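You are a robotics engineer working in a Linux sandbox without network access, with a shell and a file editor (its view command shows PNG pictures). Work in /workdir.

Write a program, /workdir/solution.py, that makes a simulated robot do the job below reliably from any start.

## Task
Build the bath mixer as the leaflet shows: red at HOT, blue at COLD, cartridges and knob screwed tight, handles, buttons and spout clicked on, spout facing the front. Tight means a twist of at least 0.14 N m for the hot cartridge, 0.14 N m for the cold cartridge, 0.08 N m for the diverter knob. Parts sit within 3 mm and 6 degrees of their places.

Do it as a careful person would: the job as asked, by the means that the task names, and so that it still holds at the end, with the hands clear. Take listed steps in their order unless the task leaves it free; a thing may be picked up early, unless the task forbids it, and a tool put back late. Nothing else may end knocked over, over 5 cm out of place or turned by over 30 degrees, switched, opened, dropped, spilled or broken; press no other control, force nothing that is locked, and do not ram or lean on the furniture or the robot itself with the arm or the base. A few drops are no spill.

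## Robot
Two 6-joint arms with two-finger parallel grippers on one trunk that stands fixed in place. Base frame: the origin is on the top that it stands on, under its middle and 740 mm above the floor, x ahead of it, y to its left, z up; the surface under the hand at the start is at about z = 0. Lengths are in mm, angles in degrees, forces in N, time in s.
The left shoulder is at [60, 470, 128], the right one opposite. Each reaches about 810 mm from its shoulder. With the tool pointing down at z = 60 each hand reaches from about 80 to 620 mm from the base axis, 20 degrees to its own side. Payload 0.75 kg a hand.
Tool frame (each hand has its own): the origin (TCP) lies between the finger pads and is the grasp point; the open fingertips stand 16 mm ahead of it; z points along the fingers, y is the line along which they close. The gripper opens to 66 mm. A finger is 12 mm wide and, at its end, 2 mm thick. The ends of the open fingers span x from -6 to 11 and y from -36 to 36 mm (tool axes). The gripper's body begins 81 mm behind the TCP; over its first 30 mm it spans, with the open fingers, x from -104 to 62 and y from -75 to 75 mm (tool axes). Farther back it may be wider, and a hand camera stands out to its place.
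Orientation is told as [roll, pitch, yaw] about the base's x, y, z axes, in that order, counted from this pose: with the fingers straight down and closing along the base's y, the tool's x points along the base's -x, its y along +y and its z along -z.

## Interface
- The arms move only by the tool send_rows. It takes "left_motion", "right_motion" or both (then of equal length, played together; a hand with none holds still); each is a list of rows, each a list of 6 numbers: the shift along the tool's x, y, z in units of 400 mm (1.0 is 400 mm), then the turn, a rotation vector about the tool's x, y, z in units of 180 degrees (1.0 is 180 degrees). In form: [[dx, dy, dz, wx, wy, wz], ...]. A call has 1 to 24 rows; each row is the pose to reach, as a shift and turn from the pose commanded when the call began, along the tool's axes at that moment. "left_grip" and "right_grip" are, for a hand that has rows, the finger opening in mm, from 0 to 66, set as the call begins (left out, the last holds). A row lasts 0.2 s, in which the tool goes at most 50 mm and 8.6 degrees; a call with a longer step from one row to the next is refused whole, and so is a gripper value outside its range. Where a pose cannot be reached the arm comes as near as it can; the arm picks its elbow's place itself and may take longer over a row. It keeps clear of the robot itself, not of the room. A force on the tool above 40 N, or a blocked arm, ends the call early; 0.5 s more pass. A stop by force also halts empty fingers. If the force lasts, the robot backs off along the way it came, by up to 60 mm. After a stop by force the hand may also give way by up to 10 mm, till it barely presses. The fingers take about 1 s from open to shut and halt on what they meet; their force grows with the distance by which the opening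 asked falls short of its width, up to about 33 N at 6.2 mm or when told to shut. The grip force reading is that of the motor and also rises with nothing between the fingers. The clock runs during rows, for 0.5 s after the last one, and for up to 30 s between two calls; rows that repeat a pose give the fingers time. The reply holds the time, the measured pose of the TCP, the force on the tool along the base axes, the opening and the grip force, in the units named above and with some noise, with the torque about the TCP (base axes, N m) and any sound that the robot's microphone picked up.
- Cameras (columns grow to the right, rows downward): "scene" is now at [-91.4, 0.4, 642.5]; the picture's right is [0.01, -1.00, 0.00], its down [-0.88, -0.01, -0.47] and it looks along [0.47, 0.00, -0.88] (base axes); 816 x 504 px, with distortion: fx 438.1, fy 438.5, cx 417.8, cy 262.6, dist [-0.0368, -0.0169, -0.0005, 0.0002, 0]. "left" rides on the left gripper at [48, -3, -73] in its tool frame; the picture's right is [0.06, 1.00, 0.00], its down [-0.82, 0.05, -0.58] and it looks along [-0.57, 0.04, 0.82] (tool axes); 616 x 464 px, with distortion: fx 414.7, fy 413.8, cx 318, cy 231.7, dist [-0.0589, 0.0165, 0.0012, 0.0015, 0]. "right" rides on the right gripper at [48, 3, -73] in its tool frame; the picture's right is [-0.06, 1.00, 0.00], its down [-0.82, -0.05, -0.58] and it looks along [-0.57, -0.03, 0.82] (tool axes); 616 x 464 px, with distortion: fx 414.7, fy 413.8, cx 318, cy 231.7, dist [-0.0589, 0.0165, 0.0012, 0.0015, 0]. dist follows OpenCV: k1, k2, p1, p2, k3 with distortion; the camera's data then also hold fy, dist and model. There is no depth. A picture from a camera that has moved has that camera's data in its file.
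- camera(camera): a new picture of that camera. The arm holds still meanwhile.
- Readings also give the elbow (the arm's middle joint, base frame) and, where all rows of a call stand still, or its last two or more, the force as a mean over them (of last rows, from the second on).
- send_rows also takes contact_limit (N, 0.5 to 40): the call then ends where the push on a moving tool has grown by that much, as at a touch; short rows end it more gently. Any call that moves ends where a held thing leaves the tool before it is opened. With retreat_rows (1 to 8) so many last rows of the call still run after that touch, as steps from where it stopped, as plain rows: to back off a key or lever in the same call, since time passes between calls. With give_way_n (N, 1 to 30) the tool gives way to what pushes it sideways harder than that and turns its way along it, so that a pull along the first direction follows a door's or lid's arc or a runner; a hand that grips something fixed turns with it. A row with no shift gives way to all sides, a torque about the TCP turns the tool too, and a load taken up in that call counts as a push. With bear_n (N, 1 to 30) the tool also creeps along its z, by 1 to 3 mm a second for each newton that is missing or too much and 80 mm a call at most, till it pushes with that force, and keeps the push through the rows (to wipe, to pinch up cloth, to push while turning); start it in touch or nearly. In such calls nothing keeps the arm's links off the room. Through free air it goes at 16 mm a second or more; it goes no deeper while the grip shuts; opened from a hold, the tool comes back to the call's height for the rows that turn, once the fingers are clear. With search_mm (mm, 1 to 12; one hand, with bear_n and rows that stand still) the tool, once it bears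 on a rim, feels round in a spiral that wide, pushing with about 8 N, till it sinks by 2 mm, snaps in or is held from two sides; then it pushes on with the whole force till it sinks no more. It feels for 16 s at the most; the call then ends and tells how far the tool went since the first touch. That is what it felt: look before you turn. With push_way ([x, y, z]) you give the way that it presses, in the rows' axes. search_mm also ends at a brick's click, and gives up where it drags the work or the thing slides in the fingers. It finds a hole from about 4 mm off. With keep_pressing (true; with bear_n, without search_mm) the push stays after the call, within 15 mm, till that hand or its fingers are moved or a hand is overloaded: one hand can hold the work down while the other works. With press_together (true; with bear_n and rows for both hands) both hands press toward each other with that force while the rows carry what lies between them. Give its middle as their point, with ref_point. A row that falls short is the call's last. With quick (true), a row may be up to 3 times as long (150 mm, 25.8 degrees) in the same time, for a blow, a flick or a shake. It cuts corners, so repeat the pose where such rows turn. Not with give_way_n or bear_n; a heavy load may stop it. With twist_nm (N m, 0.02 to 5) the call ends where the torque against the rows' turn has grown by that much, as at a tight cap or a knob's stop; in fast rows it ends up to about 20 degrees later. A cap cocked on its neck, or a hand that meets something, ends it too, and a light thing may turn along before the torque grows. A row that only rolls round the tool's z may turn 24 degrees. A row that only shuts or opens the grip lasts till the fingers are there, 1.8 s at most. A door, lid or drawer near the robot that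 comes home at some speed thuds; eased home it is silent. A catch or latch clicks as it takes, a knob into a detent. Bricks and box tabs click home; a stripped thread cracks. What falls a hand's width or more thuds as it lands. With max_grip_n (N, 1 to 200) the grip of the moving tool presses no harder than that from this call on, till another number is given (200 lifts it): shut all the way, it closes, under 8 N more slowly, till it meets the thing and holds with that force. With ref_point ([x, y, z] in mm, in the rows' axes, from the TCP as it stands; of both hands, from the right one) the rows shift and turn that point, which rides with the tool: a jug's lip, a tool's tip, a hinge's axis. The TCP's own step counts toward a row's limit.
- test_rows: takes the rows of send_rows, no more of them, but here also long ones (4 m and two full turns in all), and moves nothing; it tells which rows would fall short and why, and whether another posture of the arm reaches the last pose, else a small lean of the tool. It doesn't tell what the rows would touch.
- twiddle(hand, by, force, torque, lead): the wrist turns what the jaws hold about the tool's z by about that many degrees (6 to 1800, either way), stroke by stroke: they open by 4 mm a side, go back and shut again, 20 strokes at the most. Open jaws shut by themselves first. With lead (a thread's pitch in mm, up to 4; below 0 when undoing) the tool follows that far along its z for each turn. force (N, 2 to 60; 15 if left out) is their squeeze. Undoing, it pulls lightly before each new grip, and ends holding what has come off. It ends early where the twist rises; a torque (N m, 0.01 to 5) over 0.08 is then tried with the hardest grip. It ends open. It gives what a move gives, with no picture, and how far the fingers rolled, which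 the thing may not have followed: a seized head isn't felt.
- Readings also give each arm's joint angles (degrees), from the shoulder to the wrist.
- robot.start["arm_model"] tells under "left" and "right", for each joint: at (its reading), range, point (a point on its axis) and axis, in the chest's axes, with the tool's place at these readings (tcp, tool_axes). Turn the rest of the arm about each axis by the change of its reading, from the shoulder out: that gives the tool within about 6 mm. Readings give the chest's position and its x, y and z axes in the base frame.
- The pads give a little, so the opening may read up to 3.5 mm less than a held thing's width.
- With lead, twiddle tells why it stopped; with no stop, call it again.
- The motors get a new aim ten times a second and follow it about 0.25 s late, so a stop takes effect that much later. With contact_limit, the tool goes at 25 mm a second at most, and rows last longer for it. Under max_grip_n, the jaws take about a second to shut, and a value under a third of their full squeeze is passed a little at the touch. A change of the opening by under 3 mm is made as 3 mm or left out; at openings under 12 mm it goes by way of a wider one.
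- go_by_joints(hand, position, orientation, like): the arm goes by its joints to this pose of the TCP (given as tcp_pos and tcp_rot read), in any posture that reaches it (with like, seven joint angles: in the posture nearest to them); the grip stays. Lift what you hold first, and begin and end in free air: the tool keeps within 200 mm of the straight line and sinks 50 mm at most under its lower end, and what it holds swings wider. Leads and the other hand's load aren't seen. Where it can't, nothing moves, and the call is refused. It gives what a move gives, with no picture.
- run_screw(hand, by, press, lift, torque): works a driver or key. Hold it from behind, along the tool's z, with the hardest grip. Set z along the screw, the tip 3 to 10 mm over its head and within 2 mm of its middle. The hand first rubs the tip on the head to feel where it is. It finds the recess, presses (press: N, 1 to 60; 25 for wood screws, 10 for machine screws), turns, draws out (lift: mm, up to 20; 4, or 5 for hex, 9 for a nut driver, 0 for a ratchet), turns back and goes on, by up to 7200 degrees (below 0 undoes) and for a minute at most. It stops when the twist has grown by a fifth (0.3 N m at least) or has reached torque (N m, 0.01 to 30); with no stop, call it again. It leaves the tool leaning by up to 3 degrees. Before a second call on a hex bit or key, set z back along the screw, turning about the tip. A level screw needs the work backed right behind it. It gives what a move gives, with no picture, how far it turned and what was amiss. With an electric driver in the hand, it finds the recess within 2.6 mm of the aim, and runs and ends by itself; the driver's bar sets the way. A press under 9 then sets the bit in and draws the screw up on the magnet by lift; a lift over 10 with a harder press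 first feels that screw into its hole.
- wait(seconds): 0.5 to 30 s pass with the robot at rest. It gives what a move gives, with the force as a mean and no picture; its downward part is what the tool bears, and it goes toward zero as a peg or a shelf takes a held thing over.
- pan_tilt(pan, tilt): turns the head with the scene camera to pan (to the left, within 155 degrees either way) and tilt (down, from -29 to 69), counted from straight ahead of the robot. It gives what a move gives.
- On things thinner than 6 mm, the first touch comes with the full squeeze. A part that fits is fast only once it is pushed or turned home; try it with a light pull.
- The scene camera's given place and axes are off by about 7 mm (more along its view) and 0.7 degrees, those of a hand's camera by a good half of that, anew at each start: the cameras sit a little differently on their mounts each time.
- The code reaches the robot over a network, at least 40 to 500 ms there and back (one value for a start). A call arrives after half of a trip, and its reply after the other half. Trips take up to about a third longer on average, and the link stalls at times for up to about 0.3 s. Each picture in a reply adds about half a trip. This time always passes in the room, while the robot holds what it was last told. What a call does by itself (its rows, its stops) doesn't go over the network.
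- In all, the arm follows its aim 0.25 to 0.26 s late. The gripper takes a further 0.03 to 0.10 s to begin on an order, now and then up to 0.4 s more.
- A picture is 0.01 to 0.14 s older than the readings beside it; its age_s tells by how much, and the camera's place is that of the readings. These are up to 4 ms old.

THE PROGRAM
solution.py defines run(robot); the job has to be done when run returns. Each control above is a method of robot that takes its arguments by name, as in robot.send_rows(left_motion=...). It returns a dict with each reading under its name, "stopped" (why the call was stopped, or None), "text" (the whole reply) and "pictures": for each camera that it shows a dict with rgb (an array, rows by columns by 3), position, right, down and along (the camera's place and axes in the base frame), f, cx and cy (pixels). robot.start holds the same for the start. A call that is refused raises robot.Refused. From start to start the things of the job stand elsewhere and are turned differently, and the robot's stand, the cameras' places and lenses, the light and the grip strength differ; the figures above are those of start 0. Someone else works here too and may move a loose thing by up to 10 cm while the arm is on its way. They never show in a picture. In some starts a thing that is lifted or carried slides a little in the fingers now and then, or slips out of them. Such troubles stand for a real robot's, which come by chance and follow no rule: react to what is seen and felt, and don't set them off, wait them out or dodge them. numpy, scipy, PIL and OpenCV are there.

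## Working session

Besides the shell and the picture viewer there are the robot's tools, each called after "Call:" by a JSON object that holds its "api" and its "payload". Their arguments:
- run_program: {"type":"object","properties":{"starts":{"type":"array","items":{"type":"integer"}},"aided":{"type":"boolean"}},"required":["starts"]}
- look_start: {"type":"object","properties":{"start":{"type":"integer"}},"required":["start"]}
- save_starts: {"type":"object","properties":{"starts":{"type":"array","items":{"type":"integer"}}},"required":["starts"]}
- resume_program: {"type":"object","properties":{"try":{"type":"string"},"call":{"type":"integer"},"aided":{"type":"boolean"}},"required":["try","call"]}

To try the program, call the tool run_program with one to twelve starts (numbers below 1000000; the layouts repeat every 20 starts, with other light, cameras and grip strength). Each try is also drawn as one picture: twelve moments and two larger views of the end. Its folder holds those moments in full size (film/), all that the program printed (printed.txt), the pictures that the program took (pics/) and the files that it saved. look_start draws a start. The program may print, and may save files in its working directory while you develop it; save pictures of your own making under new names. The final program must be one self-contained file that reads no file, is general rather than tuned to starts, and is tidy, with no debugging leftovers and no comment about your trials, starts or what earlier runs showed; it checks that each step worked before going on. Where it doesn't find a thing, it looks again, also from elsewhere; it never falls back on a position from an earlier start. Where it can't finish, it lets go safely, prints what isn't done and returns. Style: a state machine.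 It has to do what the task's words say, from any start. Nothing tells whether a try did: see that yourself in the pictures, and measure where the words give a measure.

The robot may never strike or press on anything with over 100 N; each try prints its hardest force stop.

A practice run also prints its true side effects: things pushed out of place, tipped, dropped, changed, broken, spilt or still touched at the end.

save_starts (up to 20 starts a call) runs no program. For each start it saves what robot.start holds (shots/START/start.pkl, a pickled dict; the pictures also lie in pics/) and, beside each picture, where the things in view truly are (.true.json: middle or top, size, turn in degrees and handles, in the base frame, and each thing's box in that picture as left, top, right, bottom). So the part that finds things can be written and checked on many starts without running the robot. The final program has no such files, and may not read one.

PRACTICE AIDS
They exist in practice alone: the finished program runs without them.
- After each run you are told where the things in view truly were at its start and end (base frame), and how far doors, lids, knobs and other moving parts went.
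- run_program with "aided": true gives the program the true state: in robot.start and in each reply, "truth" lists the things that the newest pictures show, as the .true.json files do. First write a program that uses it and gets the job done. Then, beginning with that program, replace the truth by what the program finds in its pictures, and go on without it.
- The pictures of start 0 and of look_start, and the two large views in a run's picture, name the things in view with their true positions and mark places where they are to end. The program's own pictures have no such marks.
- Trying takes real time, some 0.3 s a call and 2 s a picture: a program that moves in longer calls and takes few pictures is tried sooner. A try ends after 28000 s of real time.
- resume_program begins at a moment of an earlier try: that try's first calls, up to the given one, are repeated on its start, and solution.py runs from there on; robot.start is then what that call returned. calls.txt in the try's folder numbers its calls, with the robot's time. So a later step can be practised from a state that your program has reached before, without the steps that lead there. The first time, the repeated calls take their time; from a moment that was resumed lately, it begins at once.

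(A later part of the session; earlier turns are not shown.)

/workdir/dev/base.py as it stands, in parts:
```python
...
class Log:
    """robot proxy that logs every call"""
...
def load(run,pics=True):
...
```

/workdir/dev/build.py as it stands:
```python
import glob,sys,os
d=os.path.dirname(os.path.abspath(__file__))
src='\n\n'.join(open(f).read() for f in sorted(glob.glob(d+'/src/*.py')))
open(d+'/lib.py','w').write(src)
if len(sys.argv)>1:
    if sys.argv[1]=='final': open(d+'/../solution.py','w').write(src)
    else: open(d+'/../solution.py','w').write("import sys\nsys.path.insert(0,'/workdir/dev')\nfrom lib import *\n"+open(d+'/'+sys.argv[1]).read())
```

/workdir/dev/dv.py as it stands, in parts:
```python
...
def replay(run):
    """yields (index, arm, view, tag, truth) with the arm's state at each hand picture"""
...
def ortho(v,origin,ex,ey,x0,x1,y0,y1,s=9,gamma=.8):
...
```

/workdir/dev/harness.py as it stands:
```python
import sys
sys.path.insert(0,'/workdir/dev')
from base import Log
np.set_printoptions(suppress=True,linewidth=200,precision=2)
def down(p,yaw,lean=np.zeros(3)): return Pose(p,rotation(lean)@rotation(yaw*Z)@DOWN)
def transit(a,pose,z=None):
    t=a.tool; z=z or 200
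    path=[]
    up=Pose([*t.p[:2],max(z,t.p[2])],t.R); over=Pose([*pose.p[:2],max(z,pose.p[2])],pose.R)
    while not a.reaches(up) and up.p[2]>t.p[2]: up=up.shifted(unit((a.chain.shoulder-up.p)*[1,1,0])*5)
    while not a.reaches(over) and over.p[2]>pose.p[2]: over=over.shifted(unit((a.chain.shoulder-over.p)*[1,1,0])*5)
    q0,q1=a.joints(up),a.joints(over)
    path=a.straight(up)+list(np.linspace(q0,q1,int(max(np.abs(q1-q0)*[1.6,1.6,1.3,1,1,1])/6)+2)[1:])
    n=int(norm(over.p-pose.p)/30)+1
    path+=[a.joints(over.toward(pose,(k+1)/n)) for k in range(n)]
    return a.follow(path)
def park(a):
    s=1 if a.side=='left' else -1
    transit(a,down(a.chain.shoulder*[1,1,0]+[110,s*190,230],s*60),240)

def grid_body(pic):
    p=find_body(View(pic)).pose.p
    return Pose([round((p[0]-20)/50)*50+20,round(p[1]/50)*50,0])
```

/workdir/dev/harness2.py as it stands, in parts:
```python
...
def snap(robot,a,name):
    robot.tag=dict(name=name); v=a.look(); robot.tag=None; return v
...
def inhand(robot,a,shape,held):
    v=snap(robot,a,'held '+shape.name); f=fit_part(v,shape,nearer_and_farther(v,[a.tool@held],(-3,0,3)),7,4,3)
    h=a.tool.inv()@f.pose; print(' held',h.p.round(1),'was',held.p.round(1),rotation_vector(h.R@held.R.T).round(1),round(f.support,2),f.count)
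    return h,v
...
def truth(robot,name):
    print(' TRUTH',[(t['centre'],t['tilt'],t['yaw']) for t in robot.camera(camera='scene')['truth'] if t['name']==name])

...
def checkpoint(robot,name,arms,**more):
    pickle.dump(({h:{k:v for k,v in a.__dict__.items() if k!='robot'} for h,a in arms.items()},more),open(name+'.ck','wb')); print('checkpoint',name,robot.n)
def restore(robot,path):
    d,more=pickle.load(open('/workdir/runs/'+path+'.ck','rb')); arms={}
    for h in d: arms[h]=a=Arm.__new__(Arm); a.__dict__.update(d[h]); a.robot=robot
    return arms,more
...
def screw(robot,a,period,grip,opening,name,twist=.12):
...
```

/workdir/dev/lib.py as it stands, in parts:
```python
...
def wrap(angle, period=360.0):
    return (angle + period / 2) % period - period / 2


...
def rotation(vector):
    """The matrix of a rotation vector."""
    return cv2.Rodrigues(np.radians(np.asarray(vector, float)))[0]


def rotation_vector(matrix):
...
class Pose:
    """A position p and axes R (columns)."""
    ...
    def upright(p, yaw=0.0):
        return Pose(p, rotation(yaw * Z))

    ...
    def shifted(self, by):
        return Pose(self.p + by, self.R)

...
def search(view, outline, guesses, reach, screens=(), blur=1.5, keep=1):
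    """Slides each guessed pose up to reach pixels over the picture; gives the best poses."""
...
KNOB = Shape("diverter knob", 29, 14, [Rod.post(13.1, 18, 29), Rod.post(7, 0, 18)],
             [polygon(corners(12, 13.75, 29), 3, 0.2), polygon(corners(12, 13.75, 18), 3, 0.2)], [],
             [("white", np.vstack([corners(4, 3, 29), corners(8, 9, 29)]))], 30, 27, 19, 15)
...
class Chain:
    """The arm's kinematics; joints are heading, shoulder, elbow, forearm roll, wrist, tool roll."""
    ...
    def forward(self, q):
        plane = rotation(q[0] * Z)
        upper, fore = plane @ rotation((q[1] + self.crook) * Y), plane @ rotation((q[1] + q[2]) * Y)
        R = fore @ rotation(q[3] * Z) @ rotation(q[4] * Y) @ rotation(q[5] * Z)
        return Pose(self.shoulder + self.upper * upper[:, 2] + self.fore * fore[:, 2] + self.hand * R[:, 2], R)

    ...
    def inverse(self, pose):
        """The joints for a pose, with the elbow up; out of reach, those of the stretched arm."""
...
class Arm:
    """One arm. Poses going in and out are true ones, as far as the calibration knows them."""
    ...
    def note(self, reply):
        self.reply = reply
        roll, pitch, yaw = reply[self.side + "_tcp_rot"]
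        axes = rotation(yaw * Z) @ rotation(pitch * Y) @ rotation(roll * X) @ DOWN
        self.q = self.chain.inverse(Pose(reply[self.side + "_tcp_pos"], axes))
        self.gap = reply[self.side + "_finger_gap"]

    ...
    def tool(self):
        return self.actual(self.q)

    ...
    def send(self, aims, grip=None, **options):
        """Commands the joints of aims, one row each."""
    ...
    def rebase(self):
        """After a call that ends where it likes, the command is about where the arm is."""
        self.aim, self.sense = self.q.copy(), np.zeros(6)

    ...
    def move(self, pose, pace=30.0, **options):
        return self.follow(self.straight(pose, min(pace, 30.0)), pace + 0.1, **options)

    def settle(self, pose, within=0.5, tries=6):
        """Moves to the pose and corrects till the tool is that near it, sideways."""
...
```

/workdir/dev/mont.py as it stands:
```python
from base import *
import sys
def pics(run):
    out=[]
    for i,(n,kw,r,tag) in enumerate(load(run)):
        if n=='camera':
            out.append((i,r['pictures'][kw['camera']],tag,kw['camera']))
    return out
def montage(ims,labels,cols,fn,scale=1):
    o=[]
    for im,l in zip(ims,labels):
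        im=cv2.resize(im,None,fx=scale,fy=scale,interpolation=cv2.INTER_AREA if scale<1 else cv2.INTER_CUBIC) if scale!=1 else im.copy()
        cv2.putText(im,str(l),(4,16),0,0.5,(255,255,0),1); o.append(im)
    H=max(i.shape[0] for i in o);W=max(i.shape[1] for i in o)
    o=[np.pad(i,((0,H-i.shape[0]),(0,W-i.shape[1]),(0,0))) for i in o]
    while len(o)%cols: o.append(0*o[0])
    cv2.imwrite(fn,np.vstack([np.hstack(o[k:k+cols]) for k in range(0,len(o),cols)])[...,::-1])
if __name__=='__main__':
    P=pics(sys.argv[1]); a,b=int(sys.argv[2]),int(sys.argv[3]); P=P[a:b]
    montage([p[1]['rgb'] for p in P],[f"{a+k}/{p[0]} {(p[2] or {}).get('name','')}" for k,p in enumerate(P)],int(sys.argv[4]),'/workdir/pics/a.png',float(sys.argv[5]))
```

```bash
cd /workdir; cut -c1-190 runs/016_start13/printed.txt | head -60
```

```text
 fit diverter knob [-2.  -1.3  1.1] -111 0.96
 fit diverter knob [-0.2 -0.3 -1.1] -111 0.92
  at t 35.1 [ 233.5 -281.3   34.1] lag [-1.9 -0.   0.9] gap 49.0 0.1 F [5.3, 6.4, -1.7] Mz 0.06  
  shut t 38.2 [ 232.8 -281.    34.4] lag [-1.2 -0.3  0.6] gap 26.3 14.1 F [0.5, 1.3, -1.1] Mz 0.07  
  lifted t 39.4 [ 233.  -279.8   73.1] lag [0.9 1.  5.1] gap 26.3 13.0 F [0.6, 2.1, -7.4] Mz -0.05  
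 held [-0.7 -0.  35.5] was [-0.7  0.  34.3] [ 0.2 -0.3 -0.3] 0.79 38
 held [-0.6 -0.1 35.2] was [-0.7 -0.  35.5] [0.3 0.1 0.3] 0.95 38
 body [ 0.7 -0.   0.9] 0.77 141
  over t 50.2 [363.4 -51.4 121.5] lag [2.3 0.2 7.8] gap 26.3 13.9 F [-2.1, -2.4, -3.6] Mz 0.0  
 miss [ 0.4 -0.6  2.3]
checkpoint knob 30
  dz 0 miss [1.7 0.2 5.1] t 51.1 [364.7 -50.6 124.3] lag [-1.4 -0.6 -1. ] gap 26.3 13.4 F [2.7, 1.6, 2.7] Mz 0.0  
  dz -3 miss [1.8 0.7 7.1] t 52.1 [364.8 -50.1 123.3] lag [-1.5 -1.1 -3. ] gap 26.3 13.8 F [3.5, 3.6, 3.8] Mz 0.0  
  dz -6 miss [ 1.1 -0.3  4.4] t 53.2 [364.1 -51.1 117.6] lag [-0.8 -0.1 -0.3] gap 26.3 13.8 F [2.9, 4.4, 4.3] Mz 0.01  
  dz -9 miss [1.4 0.1 7.4] t 54.3 [364.4 -50.7 117.6] lag [-1.1 -0.5 -3.3] gap 26.3 13.9 F [-0.2, 0.4, 5.3] Mz -0.03  
  dz -12 miss [ 1.8  1.2 10.3] t 55.3 [364.8 -49.6 117.5] lag [-1.5 -1.5 -6.2] gap 26.3 13.8 F [2.1, 3.3, 8.6] Mz 0.0  
  dz -14 miss [ 2.6  1.8 12.1] t 56.4 [365.6 -49.  117.2] lag [-2.3 -2.1 -8. ] gap 26.3 13.3 F [4.7, 5.3, 11.8] Mz -0.01  
 TRUTH [([366.0, -47.0, 97.0], 2, -110.0)]
  roll 150.0 149.6 t 59.6 [368.5 -53.6 117. ] lag [-5.2  2.5 -8.6] gap 26.3 14.2 F [-4.4, -8.2, 6.1] Mz 0.01  
 TRUTH [([368.0, -55.0, 97.0], 3, 99.0)]
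  regrip t 67.2 [363.8 -50.2 110.2] lag [-0.5 -0.8 -1.8] gap 0.0 19.6 F [-1.4, -0.7, 1.5] Mz 0.02  
  roll 150.0 149.8 t 72.0 [363.1 -50.1 108.8] lag [ 0.2 -0.9 -2. ] gap 0.0 19.1 F [-7.4, -11.0, -1.8] Mz 0.02  
 TRUTH [([422.0, -12.0, 13.0], 66, 126.0)]
  regrip t 79.2 [363.9 -50.1 108.1] lag [-0.6 -0.9 -1.3] gap 0.0 23.9 F [-0.6, -0.4, 1.6] Mz 0.0  
  roll 150.0 149.7 t 84.0 [363.5 -50.5 107.6] lag [-0.2 -0.5 -2.5] gap 0.0 23.3 F [-5.6, -7.7, -0.8] Mz 0.01  
 TRUTH [([422.0, -12.0, 13.0], 66, 126.0)]
  regrip t 91.4 [363.7 -49.6 106. ] lag [-0.4 -1.4 -0.9] gap 0.0 12.6 F [1.3, 1.6, 2.1] Mz 0.0  
  roll 150.0 149.5 t 96.3 [363.7 -49.8 105.5] lag [-0.4 -1.2 -2.1] gap 0.0 12.5 F [-0.5, 0.6, 1.5] Mz 0.01  
 TRUTH [([422.0, -12.0, 13.0], 66, 126.0)]
  regrip t 103.5 [363.5 -49.9 104.4] lag [-0.2 -1.2 -1. ] gap 0.0 12.1 F [-0.9, -0.8, 2.0] Mz 0.05  
  roll 150.0 150.0 t 108.3 [364.  -49.9 103.2] lag [-0.7 -1.2 -1.4] gap 0.0 11.8 F [3.5, 3.4, 2.5] Mz -0.01  
 TRUTH [([422.0, -12.0, 13.0], 66, 126.0)]
  regrip t 115.7 [363.9 -50.2 101.3] lag [-0.6 -0.9  0.5] gap 0.5 0.0 F [-0.2, -0.3, 1.1] Mz -0.03  
  roll 150.0 149.8 t 120.6 [364.  -50.  102.9] lag [-0.7 -1.1 -2.8] gap 0.5 0.1 F [-1.2, -1.0, 1.9] Mz -0.03  
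 TRUTH [([422.0, -12.0, 13.0], 66, 126.0)]
  regrip t 128.0 [363.8 -49.5 100.8] lag [-0.5 -1.6 -0.7] gap 0.0 22.8 F [-2.8, -2.4, 0.1] Mz 0.03  
  roll 150.0 149.8 t 132.8 [363.8 -49.8 100.4] lag [-0.5 -1.3 -2. ] gap 0.0 22.8 F [1.9, 2.1, 2.8] Mz -0.05  
 TRUTH [([422.0, -12.0, 13.0], 66, 126.0)]
  regrip t 140.9 [363.5 -50.3  98.5] lag [-0.2 -0.8 -0.1] gap 5.4 14.9 F [4.3, 6.0, 2.4] Mz -0.03  
  roll 78.1 78.1 t 145.2 [364.5 -49.9  99.4] lag [0. 0. 0.] gap 0.4 0.0 F [3.1, 3.1, 1.3] Mz -0.03 stopped in row 17 (right hand): the held thing left the tool; the commanded pose is now the
 TRUTH [([422.0, -12.0, 13.0], 66, 126.0)]
  roll 81.1 80.5 t 146.3 [363.7 -49.8  99.3] lag [ 0.8 -0.1  0.1] gap 0.4 0.6 F [4.6, 7.4, 3.2] Mz 0.06  
  roll 84.1 84.0 t 147.1 [364.5 -50.3  99.3] lag [-0.   0.4  0.1] gap 0.4 0.0 F [-0.7, -0.7, -0.6] Mz 0.04  
  roll 87.1 86.5 t 148.0 [364.6 -50.   99.3] lag [-0.2  0.1  0.1] gap 0.5 0.2 F [7.6, 9.6, 5.4] Mz 0.05  
  roll 90.1 89.6 t 148.8 [364.7 -50.1  99.3] lag [-0.3  0.2  0.1] gap 0.4 0.3 F [-2.4, -3.7, -0.4] Mz -0.01  
  roll 93.1 92.5 t 149.7 [364.6 -50.4  99.3] lag [-0.1  0.5  0.1] gap 0.2 0.2 F [-4.5, -5.5, -3.2] Mz 0.0  
 TRUTH [([422.0, -12.0, 13.0], 66, 126.0)]
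checkpoint knobbed 84
 fit collar [-1.7 -0.4  0.9] 10 0.84
 fit collar [ 0.1 -0.4  0.3] 10 0.83
  at t 163.5 [ 164.3 -331.9   19.8] lag [-1.  -2.2 -2.8] gap 60.7 0.1 F [0.0, -0.2, 4.5] Mz 0.02  
  shut t 166.6 [ 164.4 -332.7   18.9] lag [-1.2 -1.4 -1.9] gap 37.3 13.1 F [3.9, 4.8, 2.7] Mz -0.06  
  lifted t 167.8 [ 165.2 -331.4   60.1] lag [1.2 1.2 2.6] gap 37.3 13.6 F [0.7, 0.5, -7.0] Mz -0.01  
 held [ 2.7 -0.1 18.7] was [ 2.8  0.  17.8] [ 0.3 -1.   0. ] 0.85 95
 held [ 3.  -0.  18.3] was [ 2.7 -0.1 18.7] [0.  0.4 0. ] 0.91 95
 body [ 0.8 -0.3  0.7] 0.79 121
  over t 179.9 [308.7 -47.  100.3] lag [2.8 1.4 9.1] gap 37.3 13.7 F [2.9, 4.4, -4.9] Mz 0.0  
 miss [-1.4  0.5  3.4]
  dz 1 miss [1.  0.6 2.3] t 180.7 [311.1 -47.  100.2] lag [ 1.3 -1.9 -4.1] gap 37.3 13.6 F [0.9, 3.1, 3.3] Mz -0.02  
  dz -1 miss [1.  0.4 2.4] t 181.8 [311.1 -47.2  98.3] lag [ 1.3 -1.7 -4.2] gap 37.3 13.6 F [2.1, 2.9, 3.5] Mz 0.0  
```

```bash
cd /workdir/dev
python3 - <<'E'
from mont import *
P=pics('/workdir/runs/016_start13')
print([(k,p[0],(p[2] or {}).get('name')) for k,p in enumerate(P) if p[3]!='scene'])
ks=[k for k,p in enumerate(P) if (p[2] or {}).get('name')=='spout']
montage([P[k][1]['rgb'] for k in ks],ks,3,'/workdir/pics/a.png',1)
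E
```

```text
[(1, 8, 'body'), (2, 10, 'body'), (3, 13, 'diverter knob'), (4, 15, 'diverter knob'), (5, 22, 'held diverter knob'), (6, 24, 'held diverter knob'), (17, 84, 'knob on'), (18, 87, 'collar'), (19, 89, 'collar'), (20, 95, 'held collar'), (21, 98, 'held collar'), (23, 112, 'collar on'), (25, 116, 'spout'), (26, 118, 'spout'), (27, 121, 'spout'), (28, 123, 'spout'), (29, 126, 'spout'), (30, 129, 'spout'), (31, 133, 'spout'), (32, 136, 'spout')]
```

View /workdir/pics/a.png

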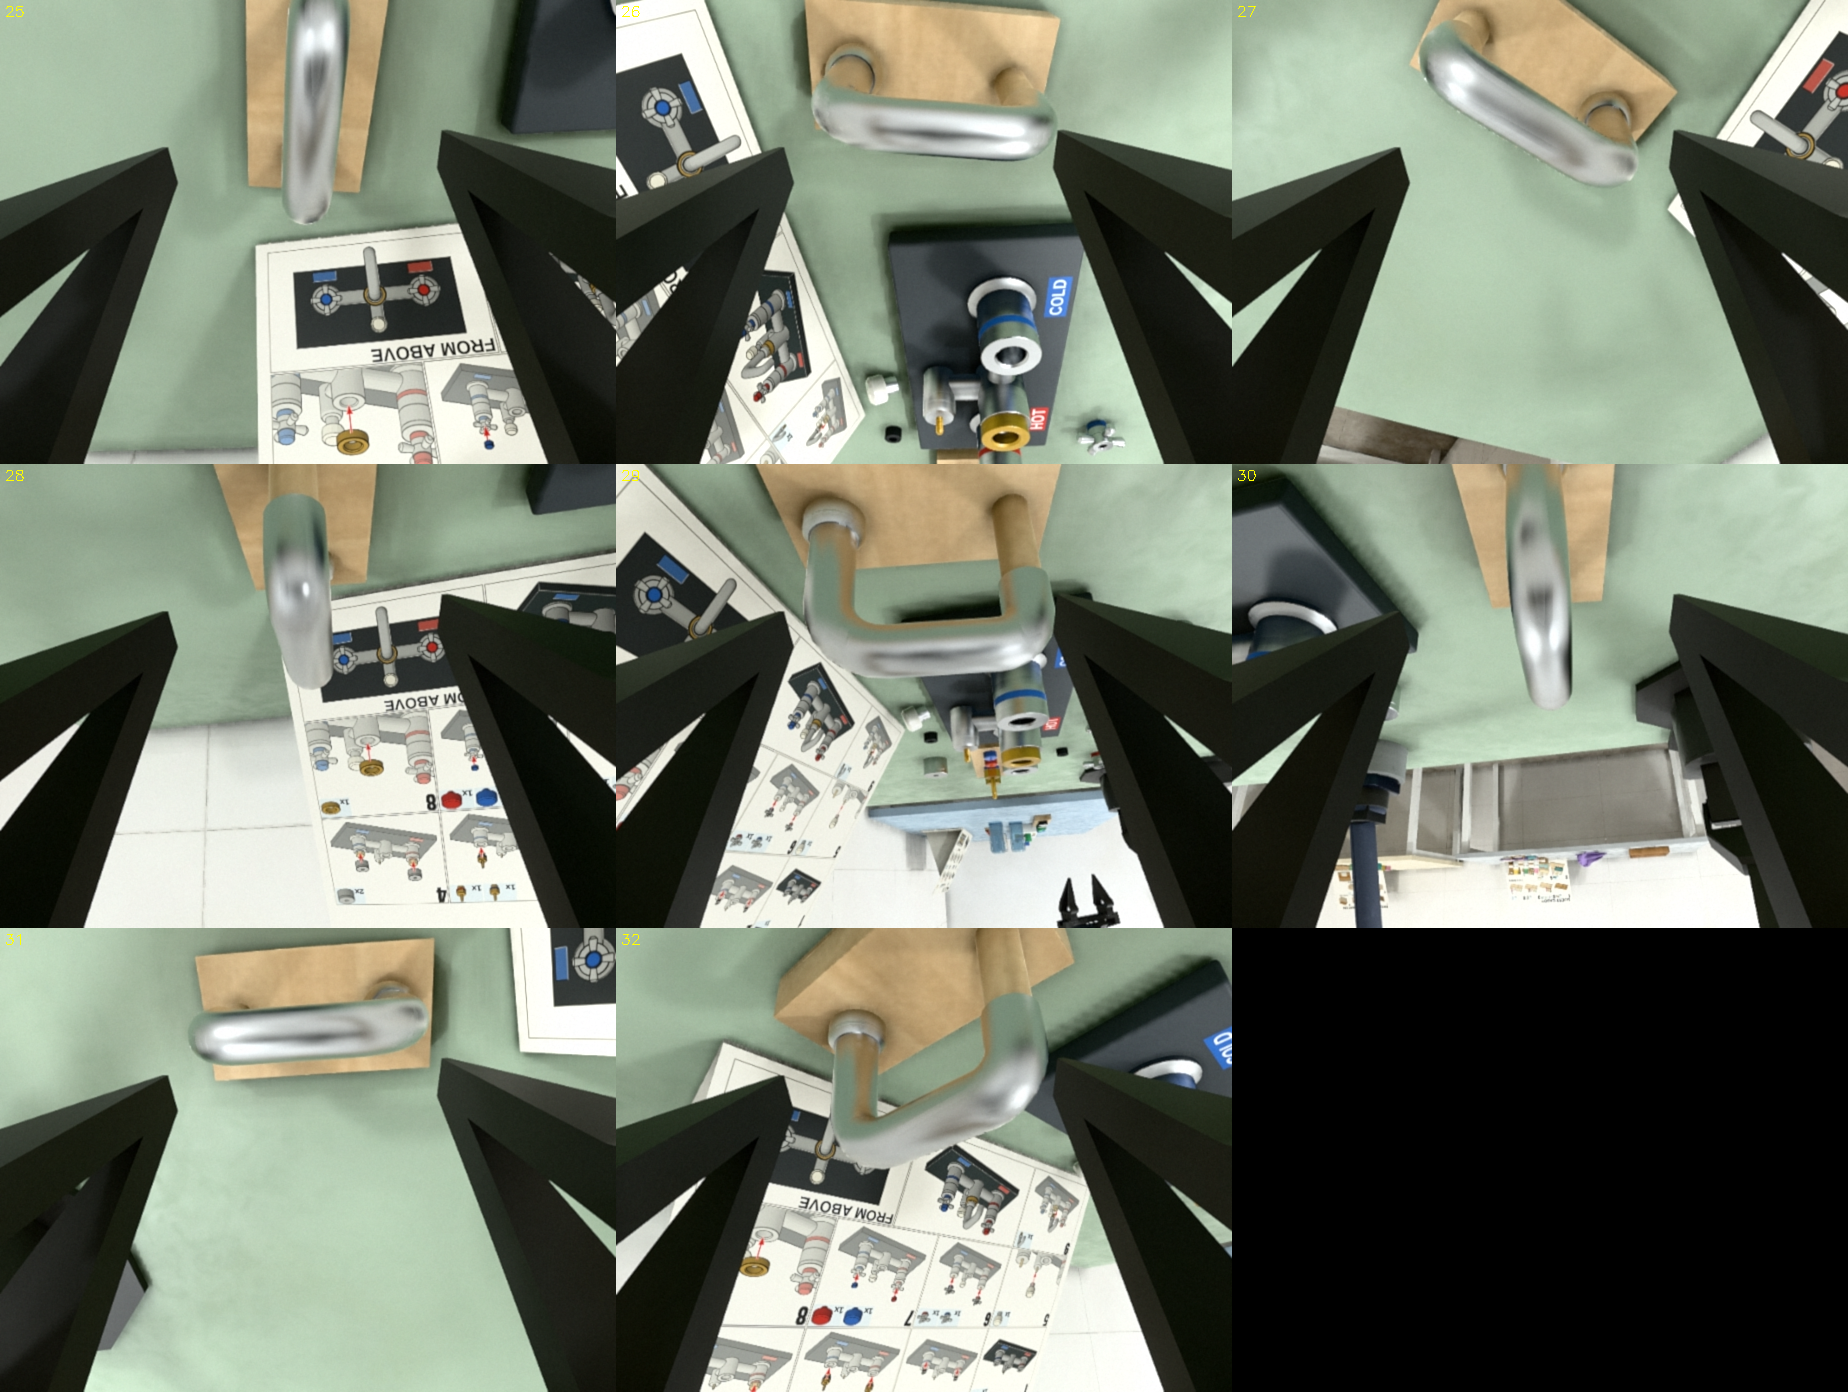

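```bash
cd /workdir/dev; cat > t12.py <<'E'
from dv import *
V=[]
for i,a,v,tag,tr in replay('/workdir/runs/016_start13'):
    if tag.get('name')=='spout': v.pose=tag['cam']; V.append(v)
pickle.dump(V,open('v016.pkl','wb'))
S=Pose.upright([352,-318,0],-98)
ims=[ortho(V[k],S.p,S.R[:,1],Z,-70,70,15,125,7) for k in (4,7)]
montage(ims,[4,7],2,'/workdir/pics/a.png')
E
python3 t12.py
cat > e9.py <<'E'
exec(open('/workdir/dev/harness2.py').read())
def run(robot):
    robot=Log(robot); arms,m=restore(robot,'016_start13/knob'); a=arms['right']; body,T,held,g=m['body'],m['T'],m['held'],m['goal']
    for k,off in enumerate(([2,0],[0,-2.5],[-2,2],[0,0],[1,1],[0,0])):
        a.settle(g.shifted([*off,3]),.6); print('start',(a.tool.p-g.p).round(1)); t=a.reply['time_s']
        a.send([a.aim]*3,bear_n=8,search_mm=5); a.rebase(); print('  end',(a.tool.p-g.p).round(1),round(a.reply['time_s']-t),a.reply['stopped'],[l for l in a.reply['text'].split('\n') if 'went' in l or 'heard' in l]); truth(robot,'diverter knob')
        if k<5: a.move(a.tool.shifted((g.p[2]+8-a.tool.p[2])*Z),8); held,_=inhand(robot,a,KNOB,held)
    checkpoint(robot,'on',arms,body=body,T=T,held=held,goal=g)
    screw(robot,a,30,15,38,'diverter knob',.1); snap(robot,a,'knob on')
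    checkpoint(robot,'knobbed',arms,body=body,T=T)
E
python3 build.py e9.py
```

```text
(no output)
```

View /workdir/pics/a.png

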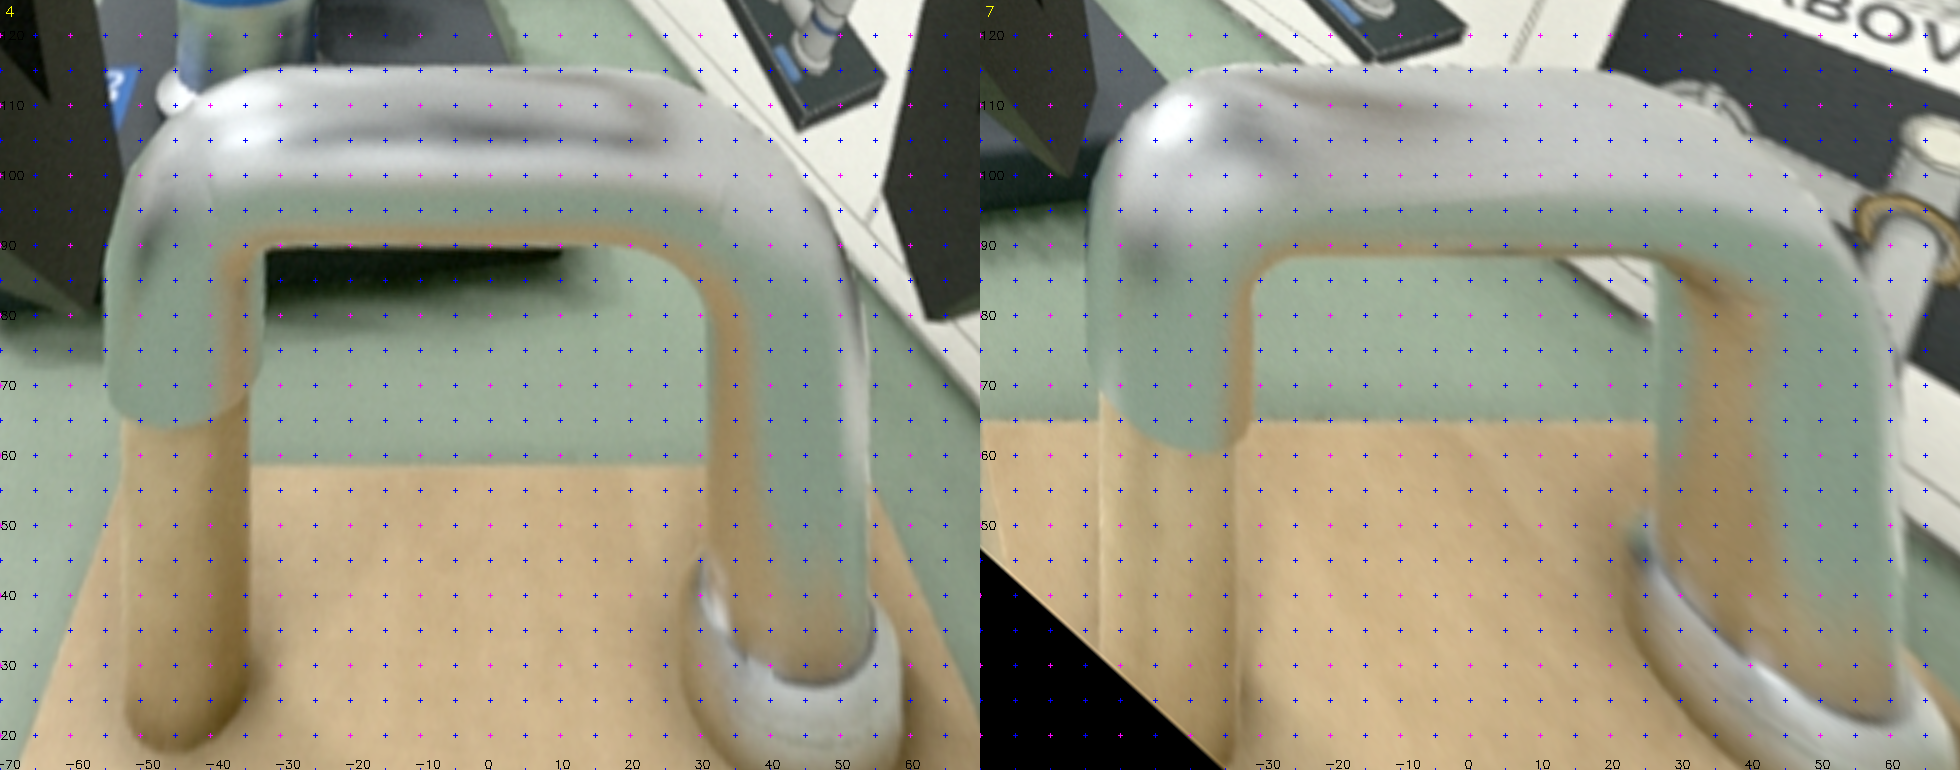

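Call:
{"api": "resume_program", "payload": {"try": "016_start13", "call": 30, "aided": true}}

```text
start 13: the program ran to its end; ended at 190 s after 62 calls; force stops 0; side effects: none; picture: runs/017_start13/film.png
truly, at the start (base frame, mm): valve seat middle [227.0, 246.0, 6.0], turned -45.0 degrees; valve shroud middle [444.0, 236.0, 14.0], turned 11.0 degrees; valve seat middle [425.0, 92.0, 6.0], turned -111.0 degrees; valve shroud middle [167.0, -115.0, 14.0], turned -171.0 degrees; spout collar middle [164.0, -334.0, 6.0], turned 10.0 degrees; hot cartridge middle [350.0, 308.0, 35.0], turned -91.0 degrees; hot cross handle middle [159.0, 299.0, 14.0], turned 4.0 degrees; hot index button middle [347.0, 203.0, 20.0], turned -91.0 degrees; cold cartridge middle [348.0, 253.0, 35.0], turned -91.0 degrees; cold cross handle middle [185.0, 96.0, 14.0], turned -105.0 degrees; cold index button middle [346.0, 158.0, 20.0], turned -91.0 degrees; bath spout middle [352.0, -318.0, 62.0], turned -98.0 degrees; diverter knob middle [236.0, -279.0, 15.0], turned -111.0 degrees; bath mixer body middle [320.0, -50.0, 42.0], turned -90.0 degrees; mixer leaflet middle [560.0, -154.0, 133.0], turned -86.0 degrees; spout block middle [354.0, -319.0, 36.0], turned -98.0 degrees
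truly, at the end (base frame, mm): valve seat middle [227.0, 246.0, 6.0], turned -45.0 degrees; valve shroud middle [444.0, 236.0, 14.0], turned 11.0 degrees; valve seat middle [425.0, 92.0, 6.0], turned -111.0 degrees; valve shroud middle [167.0, -115.0, 14.0], turned -171.0 degrees; spout collar middle [164.0, -334.0, 6.0], turned 10.0 degrees; hot cartridge middle [350.0, 308.0, 35.0], turned -91.0 degrees; hot cross handle middle [159.0, 299.0, 14.0], turned 4.0 degrees; hot index button middle [347.0, 203.0, 20.0], turned -91.0 degrees; cold cartridge middle [348.0, 253.0, 35.0], turned -91.0 degrees; cold cross handle middle [185.0, 96.0, 14.0], turned -105.0 degrees; cold index button middle [346.0, 158.0, 20.0], turned -91.0 degrees; bath spout middle [352.0, -318.0, 62.0], turned -98.0 degrees; diverter knob middle [357.0, -13.0, 37.0], turned -121.0 degrees; bath mixer body middle [321.0, -50.0, 42.0], turned -90.0 degrees; mixer leaflet middle [560.0, -154.0, 133.0], turned -86.0 degrees; spout block middle [354.0, -319.0, 36.0], turned -98.0 degrees
 one ['the right tool went since the first touch: [1.8, 2.4, -8.7]']
 TRUTH [([363.0, -50.0, 91.0], 0, -111.0)]
 held [ 2.8 -0.5 21.2] was [ 1.2 -0.1 24.7] [-1.1  0.4  1. ] 0.52 27
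start [1.4 0.7 3.7]
  end [  4.1   5.9 -33.6] 14 stopped in row 3 (right hand): it sank and bears again, or is held from two sides; the commanded pose is now the measured one ['the right tool went since the first touch: [1.5, 2.0, -5.4]']
 TRUTH [([363.0, -50.0, 91.0], 0, -111.0)]
 held [ 2.7 -0.6 22.3] was [ 2.8 -0.5 21.2] [0.4 1.3 0.3] 0.32 25
start [-0.6  0.2  2.9]
  end [ -2.2  -0.6 -33.5] 8 stopped in row 3 (right hand): it sank and bears again, or is held from two sides; the commanded pose is now the measured one ['the right tool went since the first touch: [-2.0, -1.4, -6.5]']
 TRUTH [([357.0, -57.0, 95.0], 25, -108.0)]
checkpoint on 40
  roll 150.0 149.5 t 157.4 [357.6 -47.7  86.7] lag [ 3.2 -3.7 -1.8] gap 21.1 15.2 F [3.3, 6.3, 3.2] Mz 0.02  
 TRUTH [([358.0, -41.0, 97.0], 21, 101.0)]
  regrip t 165.3 [361.2 -51.5  85.6] lag [-0.5  0.1 -0.7] gap 5.6 15.4 F [-0.1, -0.4, 3.3] Mz -0.03  
  roll 150.0 149.7 t 173.9 [363.7 -46.1  86.4] lag [-3.  -5.3 -3.2] gap 3.8 13.2 F [7.7, 9.1, -0.6] Mz 0.04  
 TRUTH [([357.0, -13.0, 37.0], 180, -121.0)]
  regrip t 181.3 [366.  -54.5  85.2] lag [0. 0. 0.] gap 14.8 15.3 F [3.0, 3.8, 4.0] Mz -0.04 stopped in row 1 (right hand): the held thing left the tool; the commanded pose is now the measured one stopped in row 1 (right hand): the held thing left the tool; the commanded pose is now the measured one
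  roll -123.1 -123.1 t 182.2 [363.  -50.8  85.8] lag [0. 0. 0.] gap 5.8 29.8 F [-1.8, 0.3, -0.5] Mz 0.06 stopped in row 2 (right hand): the held thing left the tool; the commanded pose is now the measured one stopped in row 2 (right hand): the held thing left the tool; the commanded pose is now the measured one
 TRUTH [([357.0, -13.0, 37.0], 180, -121.0)]
  roll -120.1 -120.6 t 183.3 [362.9 -50.8  85.8] lag [ 0.1  0.  -0. ] gap 5.8 15.1 F [-1.4, -1.8, -0.6] Mz 0.04  
  roll -117.1 -117.6 t 184.2 [362.8 -50.7  85.7] lag [ 0.2 -0.1  0.1] gap 5.8 15.5 F [7.4, 10.3, 5.3] Mz 0.05  
  roll -114.1 -114.3 t 185.0 [362.7 -50.7  85.7] lag [ 0.3 -0.1  0.1] gap 5.8 14.9 F [-0.8, -0.4, -0.1] Mz -0.03  
  roll -111.1 -111.2 t 185.9 [362.6 -50.6  85.7] lag [ 0.4 -0.2  0.1] gap 5.8 15.4 F [-1.1, -2.3, -1.7] Mz 0.01  
  roll -108.1 -108.8 t 186.7 [362.6 -50.6  85.7] lag [ 0.4 -0.2  0.1] gap 5.8 15.7 F [5.3, 6.7, 4.0] Mz 0.09  
 TRUTH []
checkpoint knobbed 62
```

```bash
cd /workdir; cut -c1-250 runs/017_start13/printed.txt | head -30
```

```text
start [ 1.7 -0.3  3.2]
  end [-0.7 -1.1 -9.8] 7 stopped in row 3 (right hand): it sank and bears again, or is held from two sides; the commanded pose is now the measured one ['the right tool went since the first touch: [-3.8, -2.7, -7.9]']
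 TRUTH [([363.0, -50.0, 91.0], 0, -110.0)]
 held [-0.8 -0.5 33.9] was [-0.6 -0.1 35.2] [ 0.8 -0.1  0.3] 0.84 38
start [-0.8 -2.   4.7]
  end [  0.8   1.3 -13.4] 19 None ['the right tool went since the first touch: [1.4, 2.2, -4.0]']
 TRUTH [([363.0, -50.0, 91.0], 0, -111.0)]
 held [ 1.6  0.1 30.1] was [-0.8 -0.5 33.9] [-1.3 -1.  -0.2] 0.91 35
start [-1.5  2.2  3.6]
  end [ -1.6   2.7 -14. ] 18 None ['the right tool went since the first touch: [-0.4, 0.6, -7.0]']
 TRUTH [([360.0, -49.0, 97.0], 4, -110.0)]
 held [ 1.2 -0.1 24.7] was [ 1.6  0.1 30.1] [ 2.   0.2 -1. ] 0.68 34
start [-0.1  0.4  3.7]
  end [  3.2   4.  -29. ] 11 stopped in row 3 (right hand): it sank and bears again, or is held from two sides; the commanded pose is now the measured one ['the right tool went since the first touch: [1.8, 2.4, -8.7]']
 TRUTH [([363.0, -50.0, 91.0], 0, -111.0)]
 held [ 2.8 -0.5 21.2] was [ 1.2 -0.1 24.7] [-1.1  0.4  1. ] 0.52 27
start [1.4 0.7 3.7]
  end [  4.1   5.9 -33.6] 14 stopped in row 3 (right hand): it sank and bears again, or is held from two sides; the commanded pose is now the measured one ['the right tool went since the first touch: [1.5, 2.0, -5.4]']
 TRUTH [([363.0, -50.0, 91.0], 0, -111.0)]
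 held [ 2.7 -0.6 22.3] was [ 2.8 -0.5 21.2] [0.4 1.3 0.3] 0.32 25
start [-0.6  0.2  2.9]
  end [ -2.2  -0.6 -33.5] 8 stopped in row 3 (right hand): it sank and bears again, or is held from two sides; the commanded pose is now the measured one ['the right tool went since the first touch: [-2.0, -1.4, -6.5]']
 TRUTH [([357.0, -57.0, 95.0], 25, -108.0)]
checkpoint on 40
  roll 150.0 149.5 t 157.4 [357.6 -47.7  86.7] lag [ 3.2 -3.7 -1.8] gap 21.1 15.2 F [3.3, 6.3, 3.2] Mz 0.02  
 TRUTH [([358.0, -41.0, 97.0], 21, 101.0)]
  regrip t 165.3 [361.2 -51.5  85.6] lag [-0.5  0.1 -0.7] gap 5.6 15.4 F [-0.1, -0.4, 3.3] Mz -0.03  
  roll 150.0 149.7 t 173.9 [363.7 -46.1  86.4] lag [-3.  -5.3 -3.2] gap 3.8 13.2 F [7.7, 9.1, -0.6] Mz 0.04  
 TRUTH [([357.0, -13.0, 37.0], 180, -121.0)]
  regrip t 181.3 [366.  -54.5  85.2] lag [0. 0. 0.] gap 14.8 15.3 F [3.0, 3.8, 4.0] Mz -0.04 stopped in row 1 (right hand): the held thing left the tool; the commanded pose is now the measured one stopped in row 1 (right hand): the held thing left th
```

```bash
cd /workdir/dev
cat > t13.py <<'E'
from dv import *
import sys
def jac(ch,q):
    P=ch.forward(q); J=[]
    for k in range(6):
        d=np.zeros(6); d[k]=.01; Q=ch.forward(q+d); J.append(np.r_[(Q.p-P.p)/1000,np.radians(rotation_vector(Q.R@P.R.T))]/np.radians(.01))
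    return np.array(J).T
for run,h in(('014_start13','left'),('016_start13','right'),('012_start5','left'),('008_start11','right'),('008_start12','left')):
    L=load('/workdir/runs/'+run,False); a=Arm.__new__(Arm); a.side=h; st=L[0][2]; a.chain=Chain(st['arm_model'][h],st['chest position']); a.note(st)
    cmd=a.chain.forward(a.q); D=[];T=[];Q=[];S=[]; last=a.q
    for n,kw,r,tag in L[1:]:
        if n=='twiddle': break
        if n!='send_rows' or h+'_motion' not in kw: continue
        row=np.array(kw[h+'_motion'][-1]); cmd=cmd@Pose(row[:3]*400,rotation(row[3:]*180)); a.note(r)
        if r['stopped']: cmd=a.chain.forward(a.q); continue
        if 'out of reach' in r['text']: break
        d=wrap(a.chain.inverse(cmd)-a.q); D.append(d); Q.append(a.q); S.append(a.q-last); last=a.q
        T.append(-jac(a.chain,a.q).T@np.r_[r[h+'_wrist_force'],r[h+'_moment']])
    D,T,Q,S=map(np.array,(D,T,Q,S)); print(run,len(D))
    for k in range(6):
        dd,dt=np.diff(D[:,k]),np.diff(T[:,k]); m=np.abs(np.diff(Q,axis=0)[:,:5]).max(1)<4
        s=(dd[m]@dt[m])/(dd[m]@dd[m]); s2=(dt[m]@dt[m])/(dd[m]@dt[m])
        up,dn=S[:,k]>1,S[:,k]<-1
        print(' j',k,'Nm/deg %.2f %.2f'%(s,s2),'res %.2f'%np.std(dt[m]-s*dd[m]),'lag up %.2f+-%.2f dn %.2f+-%.2f'%(D[up,k].mean(),D[up,k].std(),D[dn,k].mean(),D[dn,k].std()),'tau up %.2f+-%.2f dn %.2f+-%.2f'%(T[up,k].mean(),T[up,k].std(),T[dn,k].mean(),T[dn,k].std()))
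E
python3 t13.py 2>/dev/null
```

```text
014_start13 115
 j 0 Nm/deg 0.30 22.05 res 0.37 lag up 0.30+-1.07 dn 0.34+-0.84 tau up -0.01+-0.16 dn -0.11+-0.17
 j 1 Nm/deg 2.93 5.80 res 1.30 lag up 0.57+-0.58 dn 0.03+-0.88 tau up 0.93+-0.83 dn -0.24+-1.48
 j 2 Nm/deg 2.63 13.66 res 1.93 lag up 0.02+-0.80 dn -0.36+-0.94 tau up 1.82+-1.05 dn -0.94+-1.84
 j 3 Nm/deg 0.28 4.59 res 0.16 lag up -0.22+-0.12 dn 0.30+-0.00 tau up 0.07+-0.01 dn 0.06+-0.00
 j 4 Nm/deg 0.61 34.07 res 1.10 lag up 0.09+-0.62 dn -0.15+-0.37 tau up 0.21+-1.00 dn 0.32+-1.22
 j 5 Nm/deg 0.09 0.21 res 0.05 lag up 1.64+-1.82 dn 0.60+-1.38 tau up 0.11+-0.15 dn -0.00+-0.03
016_start13 100
 j 0 Nm/deg 0.54 14.82 res 0.35 lag up 0.25+-0.29 dn 0.46+-0.47 tau up 0.02+-0.27 dn -0.02+-0.14
 j 1 Nm/deg 1.29 21.87 res 1.59 lag up 0.62+-0.25 dn -0.05+-0.64 tau up 0.62+-0.94 dn -0.17+-0.94
 j 2 Nm/deg 2.21 17.68 res 2.34 lag up 0.10+-0.23 dn -0.45+-0.50 tau up 1.79+-1.07 dn -1.13+-1.52
 j 3 Nm/deg 0.12 9.63 res 0.16 lag up -0.85+-0.54 dn -0.58+-0.33 tau up 0.02+-0.18 dn -0.03+-0.16
 j 4 Nm/deg 0.48 47.90 res 1.40 lag up 0.27+-0.35 dn -0.10+-0.25 tau up -0.09+-0.89 dn 0.29+-1.20
 j 5 Nm/deg -0.01 -2.73 res 0.04 lag up 0.43+-0.34 dn 0.26+-0.65 tau up 0.01+-0.03 dn 0.02+-0.03
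012_start5 37
 j 0 Nm/deg 0.63 24.10 res 0.27 lag up 0.08+-0.32 dn 0.00+-0.13 tau up 0.05+-0.21 dn 0.05+-0.16
 j 1 Nm/deg 1.45 2.31 res 0.59 lag up 0.18+-0.15 dn -0.47+-0.55 tau up 0.52+-0.78 dn -0.40+-1.14
 j 2 Nm/deg 3.24 6.15 res 0.90 lag up 0.40+-0.20 dn -0.27+-0.26 tau up 1.38+-0.68 dn -1.62+-1.43
 j 3 Nm/deg 0.42 1.33 res 0.16 lag up 0.10+-0.00 dn -0.11+-0.38 tau up 0.18+-0.00 dn -0.06+-0.04
 j 4 Nm/deg -0.36 -47.20 res 0.78 lag up -0.12+-0.27 dn -0.43+-0.20 tau up 0.16+-1.12 dn -0.23+-0.97
 j 5 Nm/deg -0.03 -1.71 res 0.06 lag up 0.31+-0.52 dn 0.07+-0.07 tau up 0.03+-0.04 dn -0.01+-0.03
008_start11 114
 j 0 Nm/deg 0.78 4.23 res 0.28 lag up 0.04+-0.21 dn 0.23+-0.40 tau up 0.07+-0.15 dn -0.03+-0.19
 j 1 Nm/deg 1.01 5.55 res 1.12 lag up 0.37+-0.39 dn 0.23+-0.73 tau up 0.44+-1.16 dn 0.79+-0.55
 j 2 Nm/deg 4.67 6.43 res 1.44 lag up 0.21+-0.35 dn 0.05+-0.55 tau up 2.04+-0.81 dn 0.29+-2.64
 j 3 Nm/deg 0.14 5.98 res 0.22 lag up -0.37+-0.42 dn -0.32+-0.42 tau up 0.01+-0.13 dn 0.05+-0.14
 j 4 Nm/deg -0.53 -48.03 res 1.37 lag up -0.04+-0.17 dn -0.17+-0.24 tau up -0.07+-1.55 dn 0.44+-0.66
 j 5 Nm/deg -0.01 -2.52 res 0.03 lag up 0.24+-0.45 dn 0.07+-0.36 tau up 0.00+-0.02 dn -0.02+-0.02
008_start12 94
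 j 0 Nm/deg 0.47 8.54 res 0.28 lag up -0.09+-0.36 dn 0.04+-0.10 tau up 0.13+-0.20 dn 0.05+-0.20
 j 1 Nm/deg 0.09 76.00 res 1.38 lag up -0.44+-0.95 dn -0.35+-0.55 tau up 1.23+-1.19 dn 0.86+-0.65
 j 2 Nm/deg 5.29 7.12 res 1.75 lag up 0.52+-0.31 dn 0.70+-0.63 tau up 2.64+-0.81 dn 2.04+-2.69
 j 3 Nm/deg 0.15 3.08 res 0.15 lag up -0.18+-0.20 dn -0.17+-0.45 tau up -0.06+-0.08 dn 0.01+-0.09
 j 4 Nm/deg -1.85 -19.22 res 1.79 lag up -0.46+-0.44 dn -0.51+-0.16 tau up 1.16+-1.83 dn 1.40+-1.26
 j 5 Nm/deg 0.01 2.51 res 0.03 lag up 0.15+-0.28 dn -0.14+-0.38 tau up 0.00+-0.02 dn -0.00+-0.02
```

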